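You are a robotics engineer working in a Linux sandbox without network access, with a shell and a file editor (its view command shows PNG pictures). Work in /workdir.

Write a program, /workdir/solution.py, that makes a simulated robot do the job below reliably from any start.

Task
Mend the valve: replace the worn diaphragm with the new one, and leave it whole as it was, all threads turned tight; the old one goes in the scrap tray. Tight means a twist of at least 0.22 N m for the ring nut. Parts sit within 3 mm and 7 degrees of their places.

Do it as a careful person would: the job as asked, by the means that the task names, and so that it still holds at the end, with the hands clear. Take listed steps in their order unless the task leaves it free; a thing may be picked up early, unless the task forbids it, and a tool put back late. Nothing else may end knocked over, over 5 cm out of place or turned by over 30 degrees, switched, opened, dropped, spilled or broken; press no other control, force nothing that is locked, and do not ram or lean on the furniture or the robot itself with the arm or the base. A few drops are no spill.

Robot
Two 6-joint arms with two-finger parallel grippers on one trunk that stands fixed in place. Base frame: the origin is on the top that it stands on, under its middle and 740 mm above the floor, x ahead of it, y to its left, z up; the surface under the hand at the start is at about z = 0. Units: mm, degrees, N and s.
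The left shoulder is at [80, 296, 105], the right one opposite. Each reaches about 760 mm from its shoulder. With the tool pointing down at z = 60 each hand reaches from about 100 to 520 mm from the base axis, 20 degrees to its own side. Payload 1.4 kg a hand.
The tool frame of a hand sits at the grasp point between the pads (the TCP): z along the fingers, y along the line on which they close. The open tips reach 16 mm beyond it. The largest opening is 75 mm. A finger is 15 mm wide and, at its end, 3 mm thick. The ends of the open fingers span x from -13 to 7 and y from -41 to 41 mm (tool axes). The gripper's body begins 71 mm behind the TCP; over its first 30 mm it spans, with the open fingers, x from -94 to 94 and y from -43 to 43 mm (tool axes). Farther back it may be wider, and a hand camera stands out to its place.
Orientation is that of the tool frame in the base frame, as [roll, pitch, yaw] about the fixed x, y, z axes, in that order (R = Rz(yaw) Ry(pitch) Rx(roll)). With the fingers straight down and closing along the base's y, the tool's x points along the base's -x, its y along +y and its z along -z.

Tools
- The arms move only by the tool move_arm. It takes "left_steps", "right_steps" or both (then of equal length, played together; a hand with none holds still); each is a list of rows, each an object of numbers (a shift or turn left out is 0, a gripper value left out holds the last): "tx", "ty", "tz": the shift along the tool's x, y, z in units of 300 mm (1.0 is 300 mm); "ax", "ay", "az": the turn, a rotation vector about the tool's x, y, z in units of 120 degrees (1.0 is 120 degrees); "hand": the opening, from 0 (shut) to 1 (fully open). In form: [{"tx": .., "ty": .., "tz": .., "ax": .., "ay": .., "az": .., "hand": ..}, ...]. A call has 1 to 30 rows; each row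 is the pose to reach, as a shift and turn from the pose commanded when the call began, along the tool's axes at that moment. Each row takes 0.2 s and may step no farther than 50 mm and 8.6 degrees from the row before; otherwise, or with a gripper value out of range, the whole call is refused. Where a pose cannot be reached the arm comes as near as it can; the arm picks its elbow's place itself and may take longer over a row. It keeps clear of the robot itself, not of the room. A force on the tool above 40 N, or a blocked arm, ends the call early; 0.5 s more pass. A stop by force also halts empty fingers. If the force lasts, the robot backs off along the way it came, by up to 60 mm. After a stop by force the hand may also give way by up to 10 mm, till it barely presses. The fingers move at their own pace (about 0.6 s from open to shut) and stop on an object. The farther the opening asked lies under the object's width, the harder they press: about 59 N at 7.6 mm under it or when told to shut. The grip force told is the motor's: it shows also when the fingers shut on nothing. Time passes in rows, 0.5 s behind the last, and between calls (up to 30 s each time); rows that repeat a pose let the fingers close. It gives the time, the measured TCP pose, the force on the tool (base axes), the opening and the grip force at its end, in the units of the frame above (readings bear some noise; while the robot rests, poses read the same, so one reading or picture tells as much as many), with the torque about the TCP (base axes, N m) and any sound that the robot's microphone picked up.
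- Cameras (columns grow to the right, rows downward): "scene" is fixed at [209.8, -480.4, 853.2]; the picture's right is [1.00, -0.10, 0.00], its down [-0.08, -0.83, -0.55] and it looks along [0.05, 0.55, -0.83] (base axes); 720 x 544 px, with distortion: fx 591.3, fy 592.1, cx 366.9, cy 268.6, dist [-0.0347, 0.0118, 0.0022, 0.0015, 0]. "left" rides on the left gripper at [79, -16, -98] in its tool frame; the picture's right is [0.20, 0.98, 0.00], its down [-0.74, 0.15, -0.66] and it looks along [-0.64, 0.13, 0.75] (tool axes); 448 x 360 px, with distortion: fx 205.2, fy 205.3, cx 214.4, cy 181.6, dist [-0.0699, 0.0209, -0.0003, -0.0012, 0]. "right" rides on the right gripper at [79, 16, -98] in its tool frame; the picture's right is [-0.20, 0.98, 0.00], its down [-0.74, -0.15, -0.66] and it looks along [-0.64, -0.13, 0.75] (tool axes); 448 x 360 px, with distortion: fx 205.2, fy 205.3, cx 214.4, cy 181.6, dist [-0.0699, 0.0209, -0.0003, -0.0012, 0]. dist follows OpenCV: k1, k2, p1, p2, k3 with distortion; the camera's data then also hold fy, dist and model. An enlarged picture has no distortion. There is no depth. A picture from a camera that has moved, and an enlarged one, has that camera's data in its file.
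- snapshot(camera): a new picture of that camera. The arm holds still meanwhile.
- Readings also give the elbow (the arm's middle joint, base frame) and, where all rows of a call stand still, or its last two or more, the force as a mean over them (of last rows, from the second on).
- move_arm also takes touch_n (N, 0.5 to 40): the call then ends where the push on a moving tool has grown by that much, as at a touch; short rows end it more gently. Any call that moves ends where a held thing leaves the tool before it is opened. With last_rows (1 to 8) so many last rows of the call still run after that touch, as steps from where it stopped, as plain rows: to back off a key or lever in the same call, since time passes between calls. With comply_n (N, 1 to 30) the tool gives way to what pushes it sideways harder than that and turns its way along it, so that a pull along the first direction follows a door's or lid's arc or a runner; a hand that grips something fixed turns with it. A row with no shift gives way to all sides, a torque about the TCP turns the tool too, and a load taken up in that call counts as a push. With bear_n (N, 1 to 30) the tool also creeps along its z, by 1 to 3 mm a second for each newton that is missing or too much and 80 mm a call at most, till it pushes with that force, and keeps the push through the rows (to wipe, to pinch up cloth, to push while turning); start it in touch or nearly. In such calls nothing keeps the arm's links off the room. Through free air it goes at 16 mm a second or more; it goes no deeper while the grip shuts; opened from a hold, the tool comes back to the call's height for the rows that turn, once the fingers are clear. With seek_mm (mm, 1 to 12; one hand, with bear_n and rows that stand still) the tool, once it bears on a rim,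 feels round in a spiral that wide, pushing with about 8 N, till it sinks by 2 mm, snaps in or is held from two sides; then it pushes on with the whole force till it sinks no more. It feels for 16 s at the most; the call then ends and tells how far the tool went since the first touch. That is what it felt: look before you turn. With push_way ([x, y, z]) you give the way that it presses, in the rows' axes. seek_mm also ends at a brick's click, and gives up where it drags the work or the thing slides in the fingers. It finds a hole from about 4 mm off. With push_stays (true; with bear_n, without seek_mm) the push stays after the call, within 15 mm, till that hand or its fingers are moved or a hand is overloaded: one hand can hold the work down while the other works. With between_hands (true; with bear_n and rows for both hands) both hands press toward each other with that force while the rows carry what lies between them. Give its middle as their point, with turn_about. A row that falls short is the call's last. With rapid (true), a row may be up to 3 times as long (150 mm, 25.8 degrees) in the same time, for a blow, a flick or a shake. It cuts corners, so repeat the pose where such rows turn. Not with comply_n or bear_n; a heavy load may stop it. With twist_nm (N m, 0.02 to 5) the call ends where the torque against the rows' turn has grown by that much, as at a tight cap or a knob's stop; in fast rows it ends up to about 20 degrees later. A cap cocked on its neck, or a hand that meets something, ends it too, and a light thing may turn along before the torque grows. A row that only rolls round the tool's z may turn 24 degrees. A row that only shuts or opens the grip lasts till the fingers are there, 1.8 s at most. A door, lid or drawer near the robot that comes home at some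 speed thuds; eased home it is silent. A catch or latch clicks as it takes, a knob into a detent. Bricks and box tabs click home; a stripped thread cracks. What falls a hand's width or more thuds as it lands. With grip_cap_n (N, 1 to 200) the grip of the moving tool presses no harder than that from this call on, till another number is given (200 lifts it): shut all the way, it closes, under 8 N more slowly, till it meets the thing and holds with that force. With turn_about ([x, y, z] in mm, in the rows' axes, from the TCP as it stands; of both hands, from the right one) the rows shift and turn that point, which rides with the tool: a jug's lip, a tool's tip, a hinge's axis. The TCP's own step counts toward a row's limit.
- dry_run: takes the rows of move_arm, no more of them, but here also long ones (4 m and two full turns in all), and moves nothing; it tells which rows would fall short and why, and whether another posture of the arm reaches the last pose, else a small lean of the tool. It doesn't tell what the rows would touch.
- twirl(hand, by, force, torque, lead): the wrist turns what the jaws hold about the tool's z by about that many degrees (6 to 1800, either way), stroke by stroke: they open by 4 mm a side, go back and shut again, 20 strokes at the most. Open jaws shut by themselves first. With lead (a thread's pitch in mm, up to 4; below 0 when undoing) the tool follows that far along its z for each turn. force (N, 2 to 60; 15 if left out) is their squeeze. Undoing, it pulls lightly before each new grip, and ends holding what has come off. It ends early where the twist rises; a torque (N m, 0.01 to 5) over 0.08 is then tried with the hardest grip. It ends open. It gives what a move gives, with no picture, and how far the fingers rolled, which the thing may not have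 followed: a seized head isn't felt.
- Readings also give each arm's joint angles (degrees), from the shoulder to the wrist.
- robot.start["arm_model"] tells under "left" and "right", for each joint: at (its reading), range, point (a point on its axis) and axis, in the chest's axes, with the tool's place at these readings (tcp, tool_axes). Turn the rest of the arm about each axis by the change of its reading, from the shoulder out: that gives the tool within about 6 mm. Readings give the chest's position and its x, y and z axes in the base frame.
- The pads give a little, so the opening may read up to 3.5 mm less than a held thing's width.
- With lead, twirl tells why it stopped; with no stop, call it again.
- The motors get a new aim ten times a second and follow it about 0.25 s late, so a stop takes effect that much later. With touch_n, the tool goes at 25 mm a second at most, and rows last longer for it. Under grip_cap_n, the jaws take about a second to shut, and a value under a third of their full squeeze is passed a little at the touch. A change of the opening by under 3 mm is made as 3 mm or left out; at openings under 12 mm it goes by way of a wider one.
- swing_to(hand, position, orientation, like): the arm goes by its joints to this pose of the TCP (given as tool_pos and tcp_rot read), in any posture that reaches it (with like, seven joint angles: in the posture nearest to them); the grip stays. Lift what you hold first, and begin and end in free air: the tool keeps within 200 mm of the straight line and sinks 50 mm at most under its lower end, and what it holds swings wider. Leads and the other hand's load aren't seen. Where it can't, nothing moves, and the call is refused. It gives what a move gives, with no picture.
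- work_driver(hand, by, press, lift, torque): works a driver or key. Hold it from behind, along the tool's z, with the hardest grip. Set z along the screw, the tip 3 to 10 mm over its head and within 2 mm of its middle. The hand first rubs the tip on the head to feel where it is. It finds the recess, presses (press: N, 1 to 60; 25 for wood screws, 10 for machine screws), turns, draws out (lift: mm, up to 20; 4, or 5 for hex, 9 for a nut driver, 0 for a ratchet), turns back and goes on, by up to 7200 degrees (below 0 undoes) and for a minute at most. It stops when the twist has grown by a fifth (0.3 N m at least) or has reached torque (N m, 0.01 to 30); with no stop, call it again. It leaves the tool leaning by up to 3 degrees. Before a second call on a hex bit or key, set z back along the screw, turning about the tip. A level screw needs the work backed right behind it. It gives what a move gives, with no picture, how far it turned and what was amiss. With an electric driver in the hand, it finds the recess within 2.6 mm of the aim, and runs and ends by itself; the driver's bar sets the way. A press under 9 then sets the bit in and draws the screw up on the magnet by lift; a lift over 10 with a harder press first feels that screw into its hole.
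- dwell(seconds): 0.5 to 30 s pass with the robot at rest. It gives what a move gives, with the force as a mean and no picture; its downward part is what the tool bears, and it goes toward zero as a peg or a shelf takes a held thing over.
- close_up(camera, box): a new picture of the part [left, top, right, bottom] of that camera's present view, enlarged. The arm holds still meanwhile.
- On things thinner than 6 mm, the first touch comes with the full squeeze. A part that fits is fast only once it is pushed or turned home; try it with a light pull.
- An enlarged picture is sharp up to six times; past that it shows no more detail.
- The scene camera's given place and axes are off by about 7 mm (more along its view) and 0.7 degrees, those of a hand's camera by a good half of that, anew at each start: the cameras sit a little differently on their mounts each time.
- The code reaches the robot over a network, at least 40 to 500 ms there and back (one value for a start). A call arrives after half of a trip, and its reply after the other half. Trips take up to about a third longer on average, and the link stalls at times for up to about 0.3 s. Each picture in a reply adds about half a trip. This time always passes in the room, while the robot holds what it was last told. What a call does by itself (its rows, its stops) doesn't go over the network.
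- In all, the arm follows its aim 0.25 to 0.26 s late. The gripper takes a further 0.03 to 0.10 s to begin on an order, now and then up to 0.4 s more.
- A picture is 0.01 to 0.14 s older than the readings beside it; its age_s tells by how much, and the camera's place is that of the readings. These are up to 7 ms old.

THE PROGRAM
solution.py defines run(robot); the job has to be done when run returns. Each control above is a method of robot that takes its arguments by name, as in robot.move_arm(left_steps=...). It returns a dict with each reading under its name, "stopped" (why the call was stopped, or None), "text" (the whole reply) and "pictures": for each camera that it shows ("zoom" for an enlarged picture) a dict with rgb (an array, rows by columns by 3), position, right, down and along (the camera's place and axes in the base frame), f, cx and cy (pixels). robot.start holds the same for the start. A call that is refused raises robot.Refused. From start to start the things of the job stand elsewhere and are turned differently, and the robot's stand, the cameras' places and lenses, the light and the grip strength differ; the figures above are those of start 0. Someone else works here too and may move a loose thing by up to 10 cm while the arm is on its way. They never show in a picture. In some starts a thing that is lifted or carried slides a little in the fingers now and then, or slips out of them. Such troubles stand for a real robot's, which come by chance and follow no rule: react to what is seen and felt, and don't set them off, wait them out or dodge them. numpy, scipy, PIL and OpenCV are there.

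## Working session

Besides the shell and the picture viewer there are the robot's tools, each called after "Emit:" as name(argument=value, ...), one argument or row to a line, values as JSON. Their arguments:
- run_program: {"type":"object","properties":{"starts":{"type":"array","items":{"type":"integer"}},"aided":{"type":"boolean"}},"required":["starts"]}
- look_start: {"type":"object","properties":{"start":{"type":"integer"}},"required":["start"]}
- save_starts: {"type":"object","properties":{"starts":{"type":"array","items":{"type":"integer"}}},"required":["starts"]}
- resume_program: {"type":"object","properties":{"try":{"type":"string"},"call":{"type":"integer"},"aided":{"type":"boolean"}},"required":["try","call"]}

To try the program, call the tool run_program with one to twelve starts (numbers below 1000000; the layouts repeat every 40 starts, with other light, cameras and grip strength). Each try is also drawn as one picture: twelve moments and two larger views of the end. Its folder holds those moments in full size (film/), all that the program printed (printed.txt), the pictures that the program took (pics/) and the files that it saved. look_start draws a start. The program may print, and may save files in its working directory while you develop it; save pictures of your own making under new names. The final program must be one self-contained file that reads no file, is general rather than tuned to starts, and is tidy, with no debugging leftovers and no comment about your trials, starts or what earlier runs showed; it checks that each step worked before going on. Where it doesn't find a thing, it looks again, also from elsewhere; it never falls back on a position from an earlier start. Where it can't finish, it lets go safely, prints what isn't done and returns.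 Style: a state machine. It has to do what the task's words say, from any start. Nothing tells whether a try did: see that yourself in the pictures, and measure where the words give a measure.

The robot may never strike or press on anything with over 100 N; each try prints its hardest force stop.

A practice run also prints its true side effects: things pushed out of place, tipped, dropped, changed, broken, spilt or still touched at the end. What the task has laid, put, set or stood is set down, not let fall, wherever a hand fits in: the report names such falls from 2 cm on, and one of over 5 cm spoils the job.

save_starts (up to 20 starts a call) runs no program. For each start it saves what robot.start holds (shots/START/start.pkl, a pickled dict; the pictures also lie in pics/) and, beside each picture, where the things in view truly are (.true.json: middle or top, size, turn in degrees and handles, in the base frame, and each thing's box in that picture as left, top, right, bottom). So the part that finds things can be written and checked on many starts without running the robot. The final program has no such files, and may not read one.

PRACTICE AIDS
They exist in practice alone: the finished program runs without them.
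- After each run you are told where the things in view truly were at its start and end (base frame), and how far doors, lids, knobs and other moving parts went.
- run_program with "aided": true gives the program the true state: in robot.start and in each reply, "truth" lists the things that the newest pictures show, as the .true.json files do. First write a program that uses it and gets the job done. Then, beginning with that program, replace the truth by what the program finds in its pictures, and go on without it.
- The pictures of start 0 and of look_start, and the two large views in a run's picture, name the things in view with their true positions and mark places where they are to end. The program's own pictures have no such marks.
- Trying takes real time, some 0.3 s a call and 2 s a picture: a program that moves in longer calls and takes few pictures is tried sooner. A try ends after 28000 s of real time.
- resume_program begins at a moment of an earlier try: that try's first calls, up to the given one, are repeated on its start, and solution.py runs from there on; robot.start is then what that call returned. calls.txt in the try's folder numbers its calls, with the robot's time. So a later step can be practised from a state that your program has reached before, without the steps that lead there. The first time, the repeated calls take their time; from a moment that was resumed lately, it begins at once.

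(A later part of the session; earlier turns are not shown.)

```bash
cd /workdir && cat lib1.py && cat main.py && cat kin.py && cat montage.py
```

```text
np.set_printoptions(suppress=True,precision=2,linewidth=200)
BASE={'left':np.array([60,300.]),'right':np.array([60,-300.])}
def tool(p,az,lean,roll=0):
    return pose(p,(Rot.from_euler('z',az,degrees=True)*Rot.from_euler('y',-lean,degrees=True)*Rot.from_euler('z',roll,degrees=True)).as_matrix()@np.diag([-1,1,-1.]))
def azim(h,p):
    d=np.array(p[:2])-BASE[h]; return np.degrees(np.arctan2(d[1],d[0]))
def diff(A,B): return np.r_[B[:3,3]-A[:3,3],Rot.from_matrix(B[:3,:3]@A[:3,:3].T).as_rotvec(degrees=True)]
def fingers(w,use=True):
    P=[]
    for s in(-1,1):
        def sec(x0,x1,yi,yo,z): return [(x,s*(w/2+y),z) for x in(x0,x1) for y in(yi,yo)]
        P.append(Piece(sec(-3.65,5.95,0.2,2.55,16)+sec(-5,7,0,2.95,15)+sec(-15.1,7,0,4.8,3.9),'dark',use))
        P.append(Piece(sec(-15.1,7,0,4.8,3.9)+sec(-30.4,7.1,1,7.9,-13),'dark',use))
        P.append(Piece(sec(-30.4,7.1,1,7.9,-13)+sec(-65,8,2,24,-50)+sec(-70,8,2,24,-66),'dark',False))
    P.append(block(45,52,-85,-66,'dark',at=(-30,0),use=False))
    return P
BODY=[block(40,60,-0.5,8,'dark'),block(25,25,30,52,'steel',1.5),lathe([(22.3,52),(22.3,63)],'steel',use=False)]
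BODY+=[lathe([(4.8,8),(4.8,8.8),(2.9,10.4)],'steel',(a*28,b*48),n=16) for a in(-1,1) for b in(-1,1)]
BODY+=[block(17.5,7.5,8,30,'dark',at=(0,b*22.5)) for b in(-1,1)]+[block(7,12,33,48,'brass',at=(0,-37),use=False)]
NUT=[lathe([(26.4,0),(27,.6),(27,17.4),(26.4,18)],'red')]
CYL=[lathe([(18.4,9),(18.4,60.5),(15,64.5)],'blue'),lathe([(5.9,64.5),(5.9,72.5),(5,74)],'steel')]
def fit(pics,scene,sig,reaches,x0=None,step=5,dbg=None):
    sig=np.array(sig,float);x=np.zeros(len(sig)) if x0 is None else np.array(x0,float)
    for reach in reaches:
        Hs=np.diag(1/sig**2);data=[]
        for k,p in enumerate(pics):
            C,B=scene(x,k);S=outline(p,C,B,step);off,q=match(p,S,max(3,int(reach*p.f/1000)),p.tab)
            loc=np.zeros_like(S['P'])
            for b,(ps,T) in enumerate(B): m=S['body']==b;loc[m]=apply(inv(T),S['P'][m])
            J=np.zeros((len(off),len(x)))
            for i in range(len(x)):
                C,B=scene(x+1e-3*np.eye(len(x))[i],k);Ts=np.array([T for _,T in B])[S['body']]
                P=np.einsum('nij,nj->ni',Ts[:,:3,:3],loc)+Ts[:,:3,3]
                J[:,i]=((p.proj(P,C)-S['uv'])*S['n']).sum(1)/1e-3
            data.append((J,off,q,S))
        J=np.vstack([d[0] for d in data]);off=np.concatenate([d[1] for d in data]);q=np.concatenate([d[2] for d in data])
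        dx=np.zeros(len(x))
        for it in range(12):
            r=off-J@dx;c=max(0.8,reach*pics[0].f/1000*0.7**it)
            w=(q>0.25)*q/(1+(r/c)**2)**2/max(1,c)**2/4
            H=Hs+(J.T*w)@J;dx=np.linalg.solve(H,(J.T*w)@off-Hs@x)
        x+=dx
    inl=(q>0.25)&(abs(r)<1.5)
    if dbg:
        fit.n=getattr(fit,'n',0)+1
        cv2.imwrite('fit%03d_%s.png'%(fit.n,dbg),np.hstack([draw(p,d[3],d[1],d[2]) for p,d in zip(pics,data)]))
        print('   fit',fit.n,dbg,len(q),'inl %.2f'%inl.mean(),x,'sd',np.sqrt(np.diag(np.linalg.inv(H))))
    return x,inl.mean()
class Hand:
    def __init__(s,robot,h):
        s.r=robot;s.h=h;s.last=robot.start;s.cmd=s.read();s.fix=np.eye(4);s.merr=np.eye(4)
        c=robot.start['pictures'].get(h) if 'pictures' in robot.start else None
        c=c or robot.snapshot(camera=h)['pictures'][h]
        s.cam=c;s.mount=inv(s.read())@Pic(c).T;s.tab=table_colour(c['rgb']);s.quiet=False
    def read(s): return pose(s.last[s.h+'_tool_pos'],Rot.from_euler('xyz',s.last[s.h+'_tcp_rot'],degrees=True).as_matrix())
    def T(s): return s.fix@s.read()
    def C(s): return s.T()@inv(s.merr)@s.mount
    @property
    def w(s): return s.last[s.h+'_gripper_width']
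    def note(s,tag,r):
        h=s.h;s.last=r
        ex=[l for l in r['text'].split('\n') if not l.startswith(('time','left','right','chest'))]
        print(f"[{r['time']:.1f}] {tag}: true {s.T()[:3,3]} F {r[h+'_ft_force']} M {r[h+'_torque']} w {r[h+'_gripper_width']} g {r[h+'_finger_force']} q {r[h+'_joint angles']}",r['stopped'] or '',ex or '')
    def send(s,B,hand=None,step=30,astep=6,hold=0,tag='go',n=None,**kw):
        A=s.cmd;dp=A[:3,:3].T@(B[:3,3]-A[:3,3]); v=Rot.from_matrix(A[:3,:3].T@B[:3,:3]).as_rotvec(degrees=True)
        n=n or max(1,int(np.ceil(max(np.linalg.norm(dp)/step,np.linalg.norm(v)/astep))));rows=[]
        for k in list(range(1,n+1))+[n]*hold:
            d=dict(zip(('tx','ty','tz','ax','ay','az'),map(float,np.r_[dp*k/n/300,v*k/n/120])))
            if hand is not None:d['hand']=hand
            rows.append(d)
        r=s.r.move_arm(**{s.h+'_steps':rows},**kw);s.cmd=B.copy();s.note(tag,r)
        if r['stopped'] or 'bear_n' in kw: s.cmd=s.read()
        return r
    def go(s,B,**kw): return s.send(inv(s.fix)@B,**kw)
    def settle(s,B,n=3,tol=0.7):
        for i in range(n):
            e=diff(s.read(),inv(s.fix)@B)
            if np.linalg.norm(e[:3])<tol and np.linalg.norm(e[3:])<0.7: break
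            s.send(nudge(s.cmd,e),tag='settle')
    def shift(s,d,**kw): return s.send(nudge(s.cmd,np.r_[d,0,0,0]),**kw)
    def grip(s,mm,**kw): return s.send(s.cmd,hand=mm/75,tag='grip',**kw)
    def zoom(s,P,margin=12):
        c=s.cam;X=apply(inv(s.C()),P);uv=cv2.projectPoints(X,np.zeros(3),np.zeros(3),np.array([[c['f'],0,c['cx']],[0,c['fy'],c['cy']],[0,0,1.]]),np.array(c['dist'],float))[0][:,0]
        box=np.r_[np.maximum(uv.min(0)-margin,0),np.minimum(uv.max(0)+margin,[448,360])]
        p=Pic(s.r.close_up(camera=s.h,box=[int(round(b)) for b in box])['pictures']['zoom']);p.tab=s.tab
        if (p.im[...,1]>1.15*p.im[...,0]).mean()>0.15:p.tab=table_colour(p.rgb)
        return p
    def calibrate(s):
        F=fingers(s.w);p=s.zoom(apply(s.T(),np.vstack([f.pts for f in F if f.use])))
        C=s.T()@s.mount
        sh,sc=coarse(p,C,[(F,s.T())],30,p.tab)
        x,inl=fit([p],lambda x,k:(C,[(F,s.T()@pose(x[:3],rv(x[3:])))]),[4,4,4,.3,.3,.3],(25,15,8,4),x0=np.r_[s.T()[:3,:3].T@sh,0,0,0],step=3,dbg='fingers')
        s.merr=pose(x[:3],rv(x[3:]))
    def sight(s,V,extra=(),span=0,top=144):
        p=s.zoom(apply(V,[[a*40,b*60,0] for a in(-1,1) for b in(-1,1)]+[[a*15,b*15,top] for a in(-1,1) for b in(-1,1)]),8+span/3)
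        C=s.C();c=V[:3,3]+[0,0,50];F=fingers(s.w,False);CT=inv(C)@s.T()
        def scene(x,k):
            Cx=nudge(C,x,c);return Cx,[(BODY,V)]+list(extra)+[(F,Cx@CT)]
        x0=np.zeros(6)
        if span: x0[:3]=-coarse(p,C,scene(x0,0)[1],int(span*p.f/200),p.tab)[0]
        x,inl=fit([p],scene,[15,15,15,4,4,4],(40,30,20,12,8,5,4) if span else (20,12,6,4),x0=x0,dbg='valve')
        s.fix=nudge(s.fix,x,c)
        print('SIGHT',json.dumps(dict(h=s.h,q=s.last[s.h+'_joint angles'],read=s.read().tolist(),true=s.T().tolist(),F=s.last[s.h+'_ft_force'],inl=inl)),file=open('sights.txt','a'))
        print('   true-read',diff(s.read(),s.T()))
        return p
def scene_zoom(robot,sc,c,r,z0,z1):
    P=np.array([[c[0]+a*r,c[1]+b*r,z] for a in(-1,1) for b in(-1,1) for z in(z0,z1)]);uv=Pic(sc).proj(P)
    box=np.r_[np.maximum(uv.min(0),0),np.minimum(uv.max(0),[720,544])]
    return robot.close_up(camera='scene',box=[int(round(b)) for b in box])
def truth(r): return {x['name']:(x['centre'],x['size'],x['tilt'],x['yaw']) for x in r['truth'] if 'centre' in x and x['name'] not in('leaflet',)}
def cube(c,r,z0,z1): return np.array([[c[0]+i*r,c[1]+j*r,z] for i in(-1,1) for j in(-1,1) for z in(z0,z1)])
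def run(robot):
    v=np.array([310,200.]);V=pose([*v,0]);h='left'
    sc=robot.snapshot(camera='scene')['pictures']['scene']
    a=Hand(robot,h);az=azim(h,v);a.merr=pose([-1.32,0.49,0.7],rv([-.13,.03,.08]))
    def tr(r):
        print('   TRUTH',{k[:14]:(x[0],x[2]) for k,x in truth(r).items() if k not in('scrap tray',)})
    a.sight(V,[],span=10)
    tr(scene_zoom(robot,sc,v,25,50,130))
    c=np.array([311,201.]);u=np.array([np.cos(np.radians(az)),np.sin(np.radians(az))])
    B=tool([*(c-3*u),96],az,15);a.go(B,hand=50/75);a.sight(V,[],top=120);a.settle(B,2)
    a.zoom(cube(v,20,60,126),2)
    a.grip(0,grip_cap_n=20)
    B=tool([*(c-3*u),135],az,15);a.go(B,step=5);a.settle(B,1)
    tr(scene_zoom(robot,sc,v,25,50,165));a.sight(V,[],top=150)
    p=np.array([180,230.])
    a.go(tool([*p,135],azim(h,p),15));a.go(tool([*p,40],azim(h,p),15))
    a.go(tool([*p,10],azim(h,p),15),step=5,touch_n=6)
    a.grip(50)
    a.go(tool([*p,70],azim(h,p),15));a.zoom(cube(p,22,0,50),2)
    tr(scene_zoom(robot,sc,p,30,0,60))
    a.go(tool([*p,130],azim(h,p),15));a.go(tool([*v,130],az,15))
    tr(scene_zoom(robot,sc,v,25,50,100))
    B=tool([*(c-3*u),89],az,15);a.go(B,hand=35/75);a.sight(V,[],top=100);a.settle(B,2);a.zoom(cube(v,20,60,90),2)
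    a.grip(0,grip_cap_n=20)
    B=tool([*(c-3*u),125],az,15);a.go(B,step=5);a.settle(B,1)
    tr(scene_zoom(robot,sc,v,25,50,140));a.sight(V,[],top=130);a.zoom(cube(v,20,60,120),2)
    p=np.array([200,80.]);a.go(tool([*p,125],azim(h,p),15));a.go(tool([*p,45],azim(h,p),15))
    a.go(tool([*p,15],azim(h,p),15),step=5,touch_n=6)
    a.grip(40)
    a.go(tool([*p,60],azim(h,p),15));a.zoom(cube(p,22,0,26),2)
    tr(scene_zoom(robot,sc,[225,70],50,0,30))
    a.go(tool([*p,120],azim(h,p),15));a.go(tool([*v,120],az,15),hand=1);a.sight(V,[],top=70);a.zoom(cube(v,22,55,70),2)
    tr(scene_zoom(robot,sc,v,25,50,80))
import numpy as np, pickle
from scipy.spatial.transform import Rotation as Rot
class Kin:
    def __init__(s, m, chest):
        s.at=np.array(m['at']); s.rng=np.array(m['range']); s.p=np.array(m['point'])+chest; s.a=np.array(m['axis'])
        s.T0=np.eye(4); s.T0[:3,:3]=Rot.from_matrix(np.array(m['tool_axes']).T).as_matrix(); s.T0[:3,3]=np.array(m['tcp'])+chest
        s.J=[i for i in range(7) if np.linalg.norm(s.a[i])>0.5]
    def fk(s,q):
        T=np.eye(4); ax=[]
        for i in s.J:
            a=s.a[i]/np.linalg.norm(s.a[i])
            ax.append((T[:3,:3]@a, T[:3,:3]@s.p[i]+T[:3,3]))
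            R=Rot.from_rotvec(a*np.radians(q[i]-s.at[i])).as_matrix()
            D=np.eye(4); D[:3,:3]=R; D[:3,3]=s.p[i]-R@s.p[i]
            T=T@D
        T=T@s.T0
        Jm=np.array([np.r_[np.cross(a,T[:3,3]-p),a] for a,p in ax]).T
        return T,Jm
    def ik(s,T,q0=None):
        q=np.array(s.at if q0 is None else q0,float)
        for it in range(100):
            C,J=s.fk(q)
            e=np.r_[T[:3,3]-C[:3,3],Rot.from_matrix(T[:3,:3]@C[:3,:3].T).as_rotvec()]
            W=np.array([1,1,1,200,200,200.])
            dq=np.linalg.solve((J.T*W**2)@J+25*np.eye(6),(J.T*W**2)@e)
            dq*=min(1,0.3/max(1e-9,abs(dq).max()))
            q[s.J]+=np.degrees(dq)
            q[3]=max(q[3],12)
            if abs(dq).max()<1e-5: break
        ok=np.linalg.norm(e*W)<0.5
        margin=min(min(q[i]-s.rng[i,0],s.rng[i,1]-q[i]) for i in s.J)
        return q,ok,margin
def tool(p,az,lean):
    T=np.eye(4); T[:3,3]=p
    T[:3,:3]=(Rot.from_euler('z',az,degrees=True)*Rot.from_euler('y',-lean,degrees=True)).as_matrix()@np.diag([-1,1,-1.])
    return T
if __name__=='__main__':
    s=pickle.load(open('shots/10/start.pkl','rb'))
    K=Kin(s['arm_model']['right'],np.array(s['chest position']))
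    for lean in (0,10,15,20,30):
        print('lean',lean)
        for z in (20,80,120,160,200,240):
            out=[]
            for r in (120,180,220,270,320,390,440,480,520,560,600):
                q,ok,m=K.ik(tool([60+r,-300,z],0,lean))
                out.append(f'{r}:{m:4.0f}' if ok else f'{r}:  --')
            print('  z',z,' '.join(out))
import sys, cv2, numpy as np
def montage(files, cols, out, scale=1.0, labels=None):
    ims=[cv2.imread(f) if isinstance(f,str) else f for f in files]
    ims=[cv2.resize(i,None,fx=scale,fy=scale,interpolation=cv2.INTER_AREA if scale<1 else cv2.INTER_CUBIC) for i in ims]
    h=max(i.shape[0] for i in ims); w=max(i.shape[1] for i in ims)
    rows=(len(ims)+cols-1)//cols
    M=np.zeros((rows*h,cols*w,3),np.uint8)
    for k,i in enumerate(ims):
        r,c=divmod(k,cols); M[r*h:r*h+i.shape[0],c*w:c*w+i.shape[1]]=i
        lab=labels[k] if labels else (files[k].split('/')[-1] if isinstance(files[k],str) else str(k))
        cv2.putText(M,str(lab),(c*w+3,r*h+14),0,0.5,(0,255,255),1)
    cv2.imwrite(out,M)
if __name__=='__main__':
    montage(sys.argv[4:],int(sys.argv[2]),sys.argv[1],float(sys.argv[3]))
```

View /workdir/start0/pics/000_scene.png

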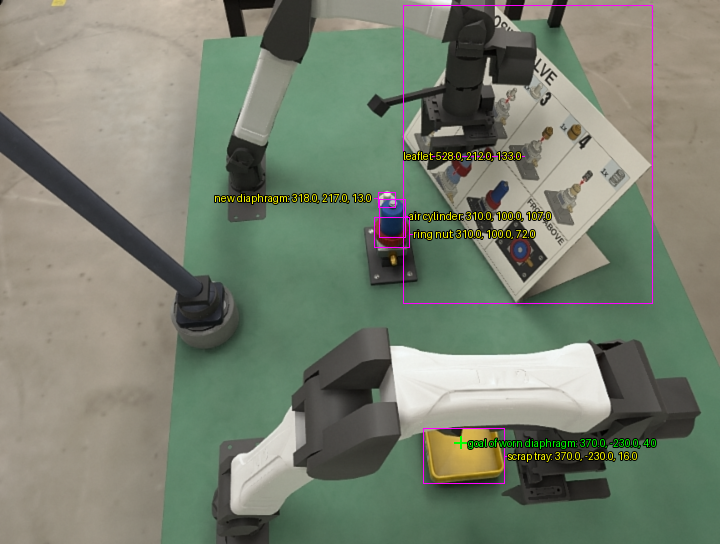

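```bash
cd /workdir && ls runs runs/011_start30 runs/011_start30/pics runs/010_start30/pics && cat runs/011_start30/printed.txt | cut -c1-260 | head -120
```

```text
runs:
003_start10
004_start10
005_start1
005_start2
005_start25
005_start29
005_start30
005_start34
005_start38
005_start8
006_start30
007_start30
008_start30
009_start30
010_start30
011_start30

runs/010_start30/pics:
125_scene.json
125_scene.png
126_left.json
126_left.png
127_zoom.json
127_zoom.png
128_zoom.json
128_zoom.png
135_zoom.json
135_zoom.png
136_zoom.json
136_zoom.png
140_zoom.json
140_zoom.png
141_zoom.json
141_zoom.png
144_zoom.json
144_zoom.png
145_zoom.json
145_zoom.png
148_zoom.json
148_zoom.png
149_zoom.json
149_zoom.png
152_zoom.json
152_zoom.png
155_zoom.json
155_zoom.png
156_left.json
156_left.png
160_zoom.json
160_zoom.png
161_zoom.json
161_zoom.png
162_zoom.json
162_zoom.png

runs/011_start30:
calls.txt
film
film.png
fit001_valve.png
fit002_valve.png
fit003_valve.png
fit004_valve.png
fit005_valve.png
fit006_valve.png
pics
printed.txt
sights.txt
solution.py

runs/011_start30/pics:
162_scene.json
162_scene.png
163_left.json
163_left.png
164_zoom.json
164_zoom.png
165_zoom.json
165_zoom.png
167_zoom.json
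167_zoom.png
170_zoom.json
170_zoom.png
174_zoom.json
174_zoom.png
175_zoom.json
175_zoom.png
182_zoom.json
182_zoom.png
183_zoom.json
183_zoom.png
186_zoom.json
186_zoom.png
188_zoom.json
188_zoom.png
191_zoom.json
191_zoom.png
196_zoom.json
196_zoom.png
197_zoom.json
197_zoom.png
198_zoom.json
198_zoom.png
205_zoom.json
205_zoom.png
206_zoom.json
206_zoom.png
209_zoom.json
209_zoom.png
210_zoom.json
210_zoom.png
211_zoom.json
211_zoom.png
   fit 1 valve 232 inl 0.81 [ 1.71  0.97  2.28  1.   -2.27 -0.58] sd [0.49 0.33 0.53 0.37 0.62 0.18]
   true-read [-2.5  -0.91  2.41  1.   -2.27 -0.58]
   TRUTH {'new diaphragm': ([251.0, 59.0, 13.0], 0), 'valve piston': ([311.0, 201.0, 91.0], 0), 'return spring': ([311.0, 201.0, 112.0], 0), 'air cylinder': ([264.0, 332.0, 37.0], 0), 'ring nut': ([265.0, 332.0, 9.0], 0), 'worn diaphragm': ([310.0, 201.0, 75.0
[255.7] go: true [311.07 197.91  95.44] F [3.6, -1.5, 1.8] M [0.0, 0.07, 0.01] w 49.9 g 0.0 q [20.9, -2.8, 0.0, 113.8, 55.5, 87.8, -0.5]  
   fit 2 valve 214 inl 0.91 [-1.99 -0.68  0.16 -0.21  0.28 -0.13] sd [0.39 0.21 0.4  0.26 0.53 0.19]
   true-read [-1.79 -0.3   2.4   0.78 -1.99 -0.71]
[257.1] settle: true [308.75 200.01  95.42] F [2.1, -0.9, 0.9] M [0.0, -0.02, -0.03] w 49.9 g 0.1 q [20.7, -2.9, 0.0, 113.9, 55.6, 88.3, -0.5]  
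[258.2] settle: true [308.88 200.38  97.33] F [3.2, -1.0, 0.2] M [-0.02, -0.02, 0.0] w 49.9 g 0.1 q [20.7, -3.4, 0.0, 114.0, 55.6, 88.4, -0.2]  
[261.3] grip: true [308.21 201.99  97.13] F [2.2, -1.9, 1.2] M [-0.01, 0.01, 0.04] w 27.6 g 16.0 q [20.4, -3.4, 0.0, 114.0, 55.8, 88.5, -0.2]  
[263.7] go: true [306.66 200.16 129.67] F [-4.7, 1.6, -5.5] M [0.01, -0.07, 0.04] w 27.6 g 16.0 q [20.7, -3.3, 0.0, 106.5, 63.7, 88.3, -0.4]  
[265.2] settle: true [307.35 200.67 135.71] F [-2.2, 0.2, -3.0] M [0.02, -0.03, 0.0] w 27.6 g 16.3 q [20.6, -3.3, 0.0, 105.2, 64.9, 88.4, -0.6]  
   TRUTH {'new diaphragm': ([251.0, 59.0, 13.0], 0), 'valve piston': ([311.0, 200.0, 129.0], 0), 'return spring': ([311.0, 201.0, 150.0], 0), 'air cylinder': ([264.0, 332.0, 37.0], 0), 'ring nut': ([265.0, 332.0, 9.0], 0), 'worn diaphragm': ([309.0, 200.0, 75.
   fit 3 valve 202 inl 0.79 [ 1.11  0.21 -0.15  0.08 -0.52  0.05] sd [0.47 0.35 0.55 0.41 0.65 0.22]
   true-read [-2.82 -0.75  2.23  0.87 -2.51 -0.65]
[268.4] go: true [182.77 226.04 135.01] F [1.8, -1.5, 2.3] M [0.0, 0.0, 0.08] w 27.6 g 16.1 q [28.4, -31.0, 0.0, 123.3, 73.9, 87.5, -1.4]  
[269.6] go: true [182.29 227.64  96.27] F [2.0, -2.2, 2.5] M [0.04, 0.08, 0.07] w 27.6 g 15.9 q [28.5, -32.2, 0.0, 132.6, 66.3, 87.6, -1.3]  
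[271.1] go: true [182.24 227.66  95.07] F [0.4, -1.7, 0.0] M [0.04, 0.01, 0.07] w 27.6 g 16.8 q [28.3, -32.2, 0.0, 132.9, 66.1, 87.4, -1.3]  
[272.3] grip: true [182.13 227.46  95.16] F [-0.5, 1.2, 1.2] M [0.02, 0.05, 0.0] w 49.6 g 0.0 q [28.4, -32.3, 0.0, 132.9, 66.1, 87.5, -1.1]  
[273.7] go: true [178.69 226.85 150.76] F [-1.9, 2.0, -5.3] M [-0.03, -0.02, -0.04] w 49.6 g 0.0 q [28.5, -30.4, 0.0, 119.2, 77.9, 87.5, -1.2]  
   TRUTH {'new diaphragm': ([251.0, 59.0, 13.0], 0), 'valve piston': ([184.0, 225.0, 15.0], 0), 'return spring': ([185.0, 224.0, 36.0], 0), 'air cylinder': ([264.0, 332.0, 37.0], 0), 'ring nut': ([265.0, 332.0, 9.0], 0), 'worn diaphragm': ([309.0, 200.0, 75.0]
[276.0] go: true [178.73 225.89 199.8 ] F [-0.5, 0.2, -1.8] M [-0.03, -0.04, 0.0] w 49.6 g 0.1 q [28.2, -26.5, 0.0, 105.6, 87.5, 87.4, -1.4]  
[277.8] go: true [307.74 196.9  204.05] F [0.1, -0.7, -0.6] M [0.02, 0.03, -0.04] w 49.6 g 0.0 q [20.6, 0.4, 0.0, 85.7, 81.0, 87.8, -1.2]  
   TRUTH {'new diaphragm': ([251.0, 59.0, 13.0], 0), 'valve piston': ([184.0, 225.0, 15.0], 0), 'return spring': ([185.0, 224.0, 36.0], 0), 'air cylinder': ([264.0, 332.0, 37.0], 0), 'ring nut': ([265.0, 332.0, 9.0], 0), 'worn diaphragm': ([309.0, 200.0, 75.0]
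[279.5] go: true [311.1  196.48 163.75] F [4.8, -2.2, 3.6] M [0.0, 0.06, -0.05] w 37.5 g 0.0 q [20.7, -1.6, 0.0, 97.1, 71.2, 87.9, -0.9]  
   fit 4 valve 303 inl 0.79 [ 0.02 -0.23 -0.45 -0.06  0.01 -0.25] sd [0.3  0.14 0.35 0.18 0.4  0.14]
   true-read [-4.07 -1.34  1.9   0.8  -2.5  -0.9 ]
[281.4] settle: true [308.11 200.43  91.65] F [2.3, -1.3, 2.2] M [-0.02, 0.08, -0.05] w 34.4 g 0.0 q [20.6, -2.9, 0.0, 114.6, 55.2, 88.2, -0.1]  
[282.4] settle: true [308.04 201.67  89.16] F [1.2, -0.6, 1.6] M [0.06, 0.02, 0.02] w 34.4 g 0.0 q [20.4, -2.9, 0.0, 115.1, 54.7, 88.2, -0.1]  
[285.3] grip: true [307.68 202.19  88.35] F [1.0, -0.4, 0.9] M [0.05, 0.0, 0.03] w 13.0 g 16.6 q [20.4, -2.9, 0.0, 115.3, 54.7, 88.2, -0.1]  
[290.7] go: true [307.89 199.32 197.33] F [-3.1, 0.7, -2.7] M [-0.04, -0.04, -0.02] w 13.0 g 16.1 q [20.3, -0.5, 0.0, 88.1, 79.2, 88.1, -0.7]  
[292.1] settle: true [312.02 200.48 126.06] F [4.7, -2.4, 2.3] M [0.0, 0.08, 0.01] w 13.0 g 16.8 q [20.1, -2.2, 0.0, 106.1, 63.2, 88.1, -0.6]  
   TRUTH {'new diaphragm': ([251.0, 59.0, 13.0], 0), 'valve piston': ([184.0, 225.0, 15.0], 0), 'return spring': ([185.0, 224.0, 36.0], 0), 'air cylinder': ([264.0, 332.0, 37.0], 0), 'ring nut': ([265.0, 332.0, 9.0], 0), 'worn diaphragm': ([315.0, 199.0, 112.0
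   fit 5 valve 225 inl 0.82 [-0.97 -0.07 -0.35 -0.05  0.18  0.11] sd [0.41 0.24 0.47 0.3  0.57 0.18]
   true-read [-3.12 -0.82  1.6   0.75 -2.32 -0.79]
[295.7] go: true [196.85  78.14 197.64] F [-1.5, 2.8, -3.1] M [-0.07, -0.03, -0.06] w 13.0 g 17.2 q [55.3, -3.1, 0.0, 89.0, 79.3, 87.1, -1.5]  
[297.1] go: true [200.49  75.54 119.28] F [2.9, -3.3, 2.9] M [0.08, 0.03, -0.04] w 13.0 g 15.9 q [55.7, -4.6, 0.0, 108.6, 61.7, 87.2, -1.1]  
[299.1] go: true [200.85  75.81  90.78] F [2.5, -1.7, 1.7] M [0.07, 0.04, -0.04] w 13.0 g 16.5 q [55.8, -4.8, 0.0, 115.3, 54.6, 87.2, -1.0]  
[300.3] grip: true [201.2   76.72  89.9 ] F [0.7, -1.0, 1.2] M [0.0, 0.03, -0.01] w 40.0 g 0.0 q [55.8, -4.8, 0.0, 115.4, 54.6, 87.4, -1.0]  
[301.5] go: true [199.05  78.56 126.27] F [-0.3, 0.4, -2.2] M [-0.08, 0.0, 0.03] w 40.0 g 0.1 q [55.6, -4.9, 0.0, 107.1, 63.9, 87.4, -1.2]  
   TRUTH {'new diaphragm': ([252.0, 59.0, 13.0], 0), 'valve piston': ([184.0, 225.0, 15.0], 0), 'return spring': ([185.0, 224.0, 36.0], 0), 'air cylinder': ([264.0, 332.0, 37.0], 0), 'ring nut': ([265.0, 332.0, 9.0], 0), 'worn diaphragm': ([220.0, 38.0, 13.0],
[303.6] go: true [198.39  76.4  191.17] F [-2.5, 3.4, -5.0] M [-0.06, -0.04, 0.01] w 40.0 g 0.0 q [55.4, -3.0, 0.0, 90.6, 77.7, 87.3, -1.4]  
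[305.6] go: true [307.93 197.   194.88] F [-2.4, 0.9, -3.0] M [-0.04, -0.01, 0.0] w 75.0 g 0.1 q [20.8, -0.7, 0.0, 88.8, 78.3, 88.2, -0.8]  
   fit 6 valve 356 inl 0.73 [ 1.87  0.36  1.32  0.03 -0.4  -0.05] sd [0.31 0.11 0.3  0.14 0.36 0.12]
   true-read [-5.11 -1.41  2.78  0.78 -2.72 -0.84]
   TRUTH {'new diaphragm': ([252.0, 59.0, 13.0], 0), 'valve piston': ([184.0, 225.0, 15.0], 0), 'return spring': ([185.0, 224.0, 36.0], 0), 'air cylinder': ([264.0, 332.0, 37.0], 0), 'ring nut': ([265.0, 332.0, 9.0], 0), 'worn diaphragm': ([220.0, 38.0, 13.0],
```

```bash
cd /workdir && python3 montage.py view/m.png 4 0.62 runs/011_start30/pics/{164,165,167,170,174,175,182,183,186,188,191,196,197,198,205,206,209,210,211}_zoom.png && cat runs/011_start30/calls.txt | tail -55 | cut -c1-150
```

```text
125 244.2 s move_arm
126 244.5 s close_up
127 247.0 s move_arm
128 247.2 s close_up
129 247.7 s snapshot
130 249.1 s move_arm
131 250.7 s move_arm
132 252.5 s move_arm
133 252.8 s snapshot
134 253.2 s snapshot
135 253.6 s close_up
136 254.2 s close_up
137 255.7 s move_arm
138 255.9 s close_up
139 257.1 s move_arm
140 258.2 s move_arm
141 258.5 s close_up
142 261.3 s move_arm
143 263.7 s move_arm
144 265.2 s move_arm
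145 265.5 s close_up
146 265.9 s close_up
147 268.4 s move_arm
148 269.6 s move_arm
149 271.1 s move_arm
150 272.3 s move_arm
151 273.7 s move_arm
152 274.0 s close_up
153 274.4 s close_up
154 276.0 s move_arm
155 277.8 s move_arm
156 278.1 s close_up
157 279.5 s move_arm
158 279.8 s close_up
159 281.4 s move_arm
160 282.4 s move_arm
161 282.7 s close_up
162 285.3 s move_arm
163 290.7 s move_arm
164 292.1 s move_arm
165 292.4 s close_up
166 292.9 s close_up
167 293.4 s close_up
168 295.7 s move_arm
169 297.1 s move_arm
170 299.1 s move_arm
171 300.3 s move_arm
172 301.5 s move_arm
173 301.8 s close_up
174 302.2 s close_up
175 303.6 s move_arm
176 305.6 s move_arm
177 305.9 s close_up
178 306.5 s close_up
179 306.9 s close_up
```

View /workdir/view/m.png

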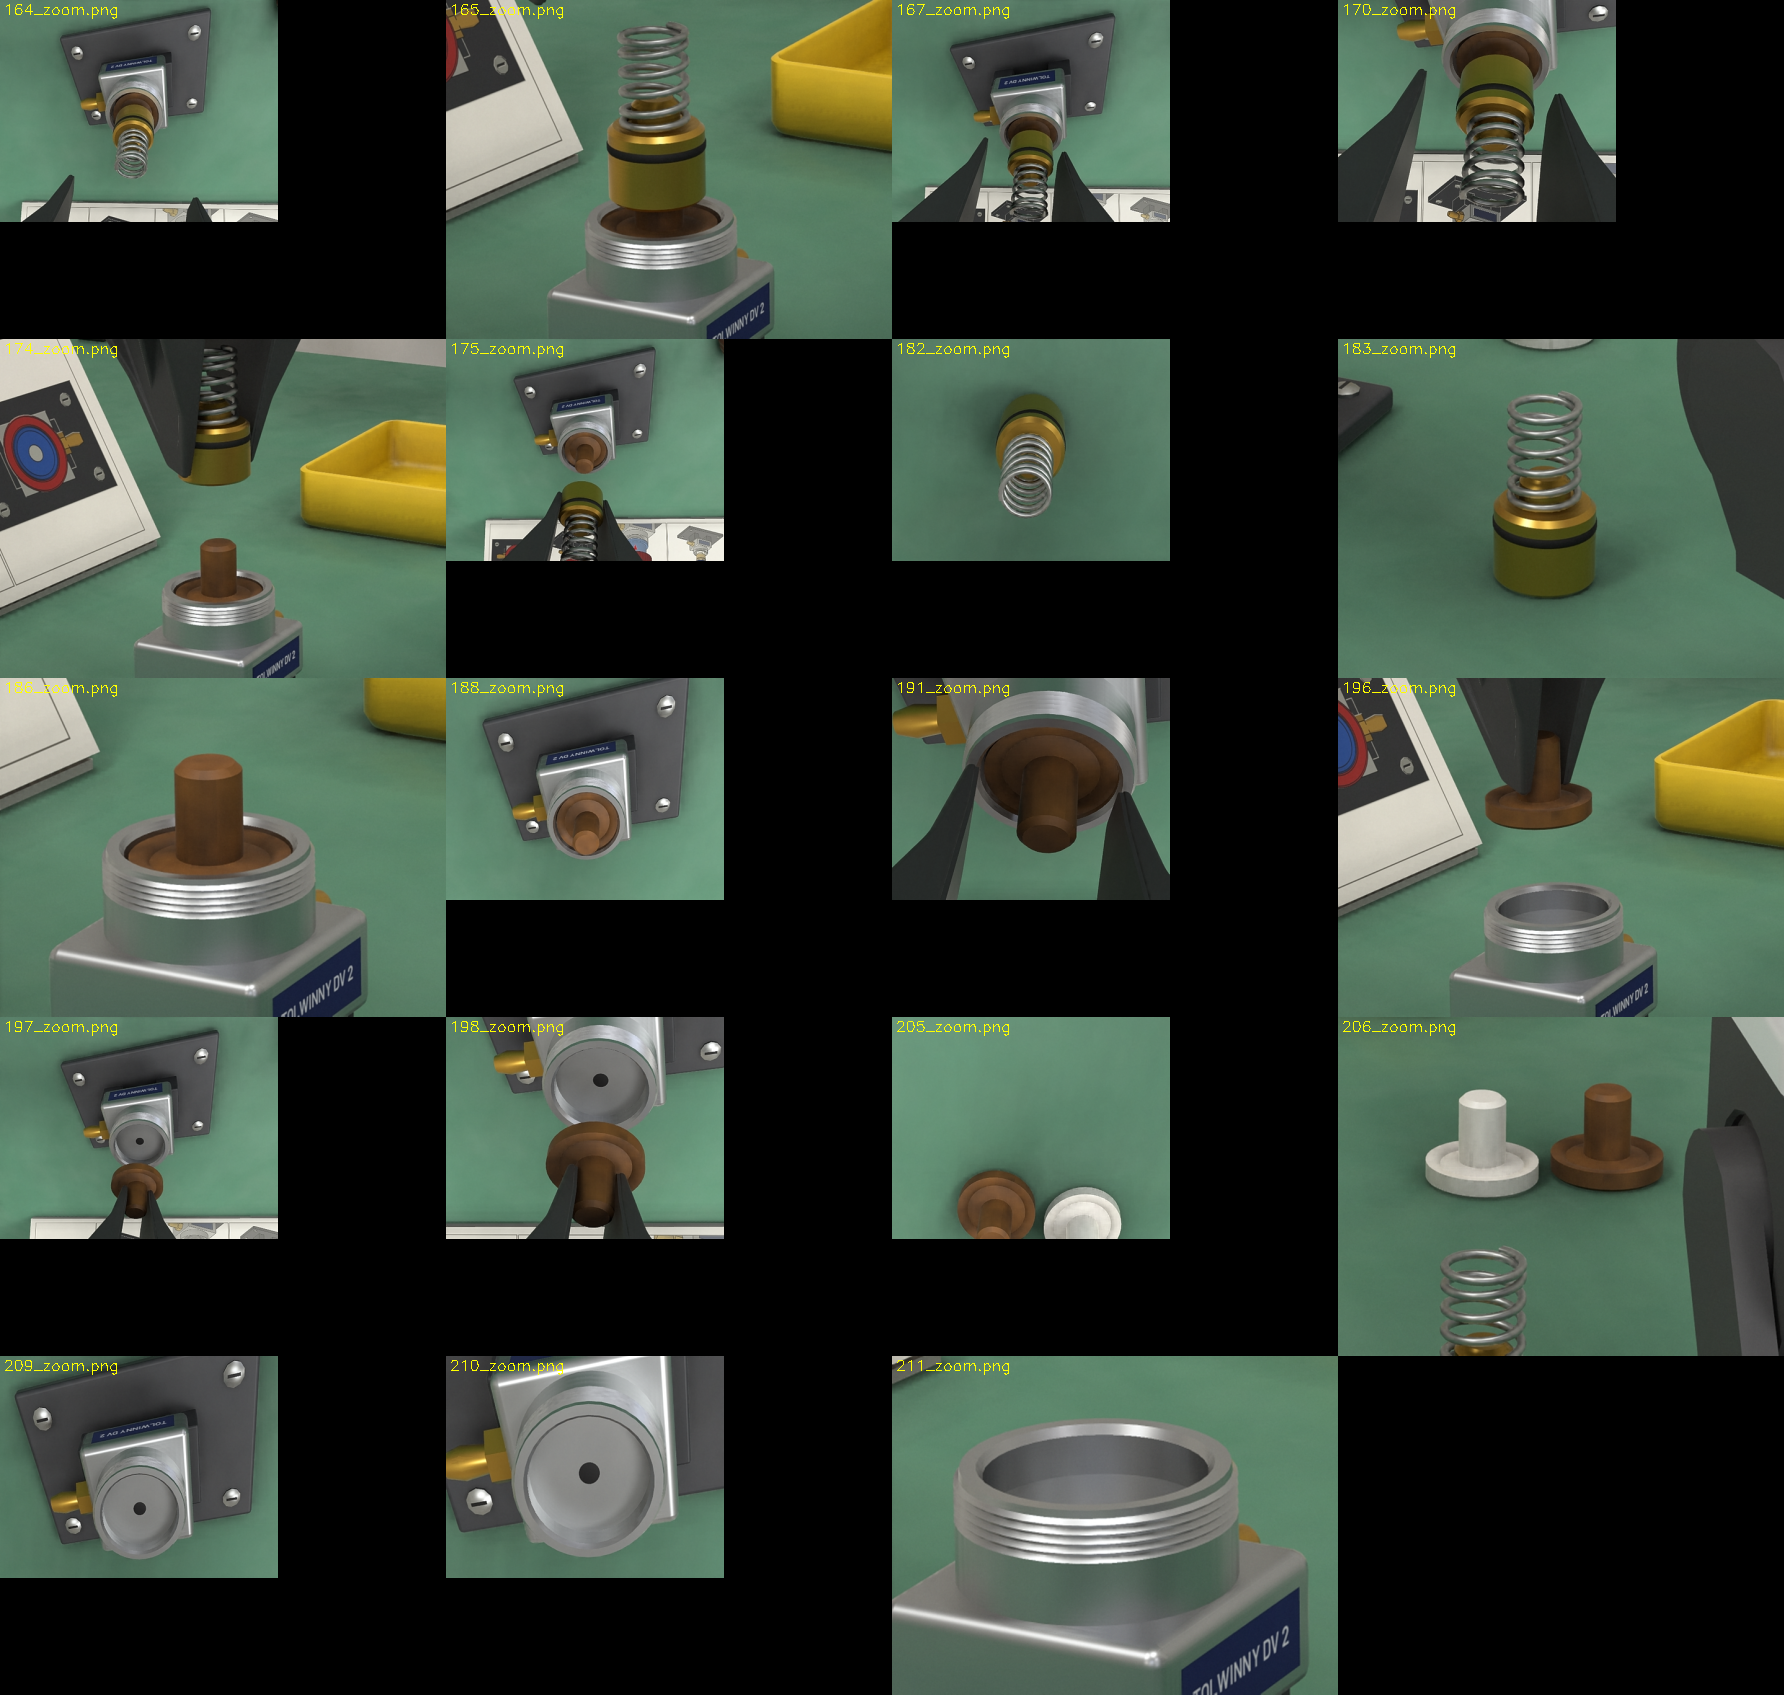

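```bash
cd /workdir && cat dims2.py && cat runs/011_start30/pics/211_zoom.json | head -50 | tr -d ' \n'; echo; cat runs/011_start30/pics/198_zoom.json | tr -d ' \n'; echo; cat shots/30/pics/000_scene.true.json | tr -d '\n' | tr -s ' ' | cut -c1-2500
```

```text
from vis0 import *
from montage import montage
import re,pickle
d='runs/006_start30/'
R=[(eval(m[0]),eval(m[1]),float(m[2])) for m in re.findall(r'pos (\[.*?\]) rot (\[.*?\]).*? w ([\d.]+)',open(d+'printed.txt').read())]
TT=[pose(p,Rot.from_euler('xyz',r,degrees=True).as_matrix()) for p,r,w in R]
views=[('002',0),('007',1),('009',2),('012',3),('014',4),('017',5),('022',6),('004',0),('019',5),('024',6)]
pics=[Pic(load(d+'pics/%s_zoom.png'%n)) for n,k in views]
D=dict(a0=-3,a1=7,at=3,b0=-20,b1=7,bt=6,bi=0.3,c0=-50,c1=7,ct=14,ci=1,tb=1.0,zb=0.)
names=list(D);nd=len(names)
def model(d,w):
    P=[]
    for s in(-1,1):
        def sec(x0,x1,yi,yo,z): return [(x,s*(w/2+y),z) for x in(x0,x1) for y in(yi,yo)]
        P.append(Piece(sec(d['a0']+d['tb'],d['a1']-d['tb'],0.2,d['at']-.4,16)+sec(d['a0']-.3,d['a1'],0,d['at'],15)+sec(d['b0'],d['b1'],d['bi'],d['bt'],d['zb']),'dark'))
        P.append(Piece(sec(d['b0'],d['b1'],d['bi'],d['bt'],d['zb'])+sec(d['c0'],d['c1'],d['ci'],d['ct'],-30),'dark'))
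        P.append(Piece(sec(d['c0']-3,d['c1']+2,d['ci']-1,d['ct']+3,-29)+sec(-80,9,0,30,-70),'dark',use=False))
    return P
def scene(x,k):
    j=views[k][1];g=min(k,7);v=x[nd+6*g:nd+6*g+6]
    T=TT[j]@pose(v[:3],rv(v[3:]))
    return pics[k].T,[(model(dict(zip(names,x[:nd])),R[j][2]),T)]
scene.active=lambda i,k: i<nd or (i-nd)//6==min(k,7)
x0=np.r_[[D[n] for n in names],np.zeros(48)]
for k in range(8):
    C,B=scene(x0,k); sh,sc=coarse(pics[k],C,B,70,table_colour(pics[k].rgb)); print(sh.round(1),sc)
    x0[nd+6*k:nd+6*k+3]=B[0][1][:3,:3].T@sh
sig=np.r_[np.full(nd,3.),np.tile([10,10,10,2,2,2],7),[3,3,3,.3,.3,.3]]
sig[names.index('a1')]=0.02
x,sd,data=fitdims(pics,scene,x0,sig,(20,20,14,14,10,8,6,4,3,3),step=3)
for n,v,s in zip(names,x,sd): print(n,round(v,2),round(s,2),end='; ')
np.set_printoptions(suppress=True);print();print(x[nd:].reshape(-1,6).round(2))
def crop(im): return im[200:,150:600] if im.shape[1]>700 else im
montage([crop(draw(p,d[3],d[1],d[2])) for p,d in zip(pics,data)],4,'view/m.png',1.05)
{"position":[-57.7,836.1,331.0],"right":[-0.8949,-0.4464,0.0],"down":[-0.085,0.1703,-0.9817],"along":[0.4382,-0.8785,-0.1904],"f":8040.5,"cx":836.3,"cy":-1002.2,"age_s":0.087}
{"position":[217.3,223.9,201.9],"right":[0.1674,0.9831,-0.0731],"down":[0.599,-0.0425,0.7996],"along":[0.7831,-0.1777,-0.596],"f":669.6,"cx":234.9,"cy":337.3,"age_s":0.014}
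{"time_s": 0.0, "things": [{"name": "new diaphragm", "centre": [251.0, 59.0, 13.0], "size": [34.0, 34.0, 26.0], "yaw": 116.0, "tilt": 0, "foot_top_z": [0.0, 26.0], "box": [406, 373, 432, 398]}, {"name": "air cylinder", "centre": [310.0, 200.0, 107.0], "size": [44.0, 44.0, 74.0], "yaw": -90.0, "tilt": 0, "foot_top_z": [70.0, 144.0], "box": [306, 304, 340, 365]}, {"name": "ring nut", "centre": [310.0, 200.0, 72.0], "size": [54.0, 54.0, 18.0], "yaw": -90.0, "tilt": 0, "foot_top_z": [63.0, 81.0], "box": [299, 353, 349, 383]}, {"name": "scrap tray", "top": [370.0, -130.0, 4.0], "size": [112.0, 92.0], "yaw": -90.0}, {"name": "scrap tray", "centre": [370.0, -130.0, 16.0], "size": [120.0, 100.0, 32.0], "yaw": -90.0, "tilt": 0, "foot_top_z": [0.0, 32.0], "box": [352, 311, 433, 355]}, {"name": "leaflet", "centre": [584.0, 189.0, 133.0], "size": [420.0, 193.0, 265.0], "yaw": -96.0, "tilt": 0, "foot_top_z": [0.0, 265.0], "box": [-3, 177, 304, 468]}]}
```

```bash
cd /workdir && python3 montage.py view/m.png 2 1.2 runs/011_start30/pics/{165,186,211,206}_zoom.png
```

```text
(no output)
```

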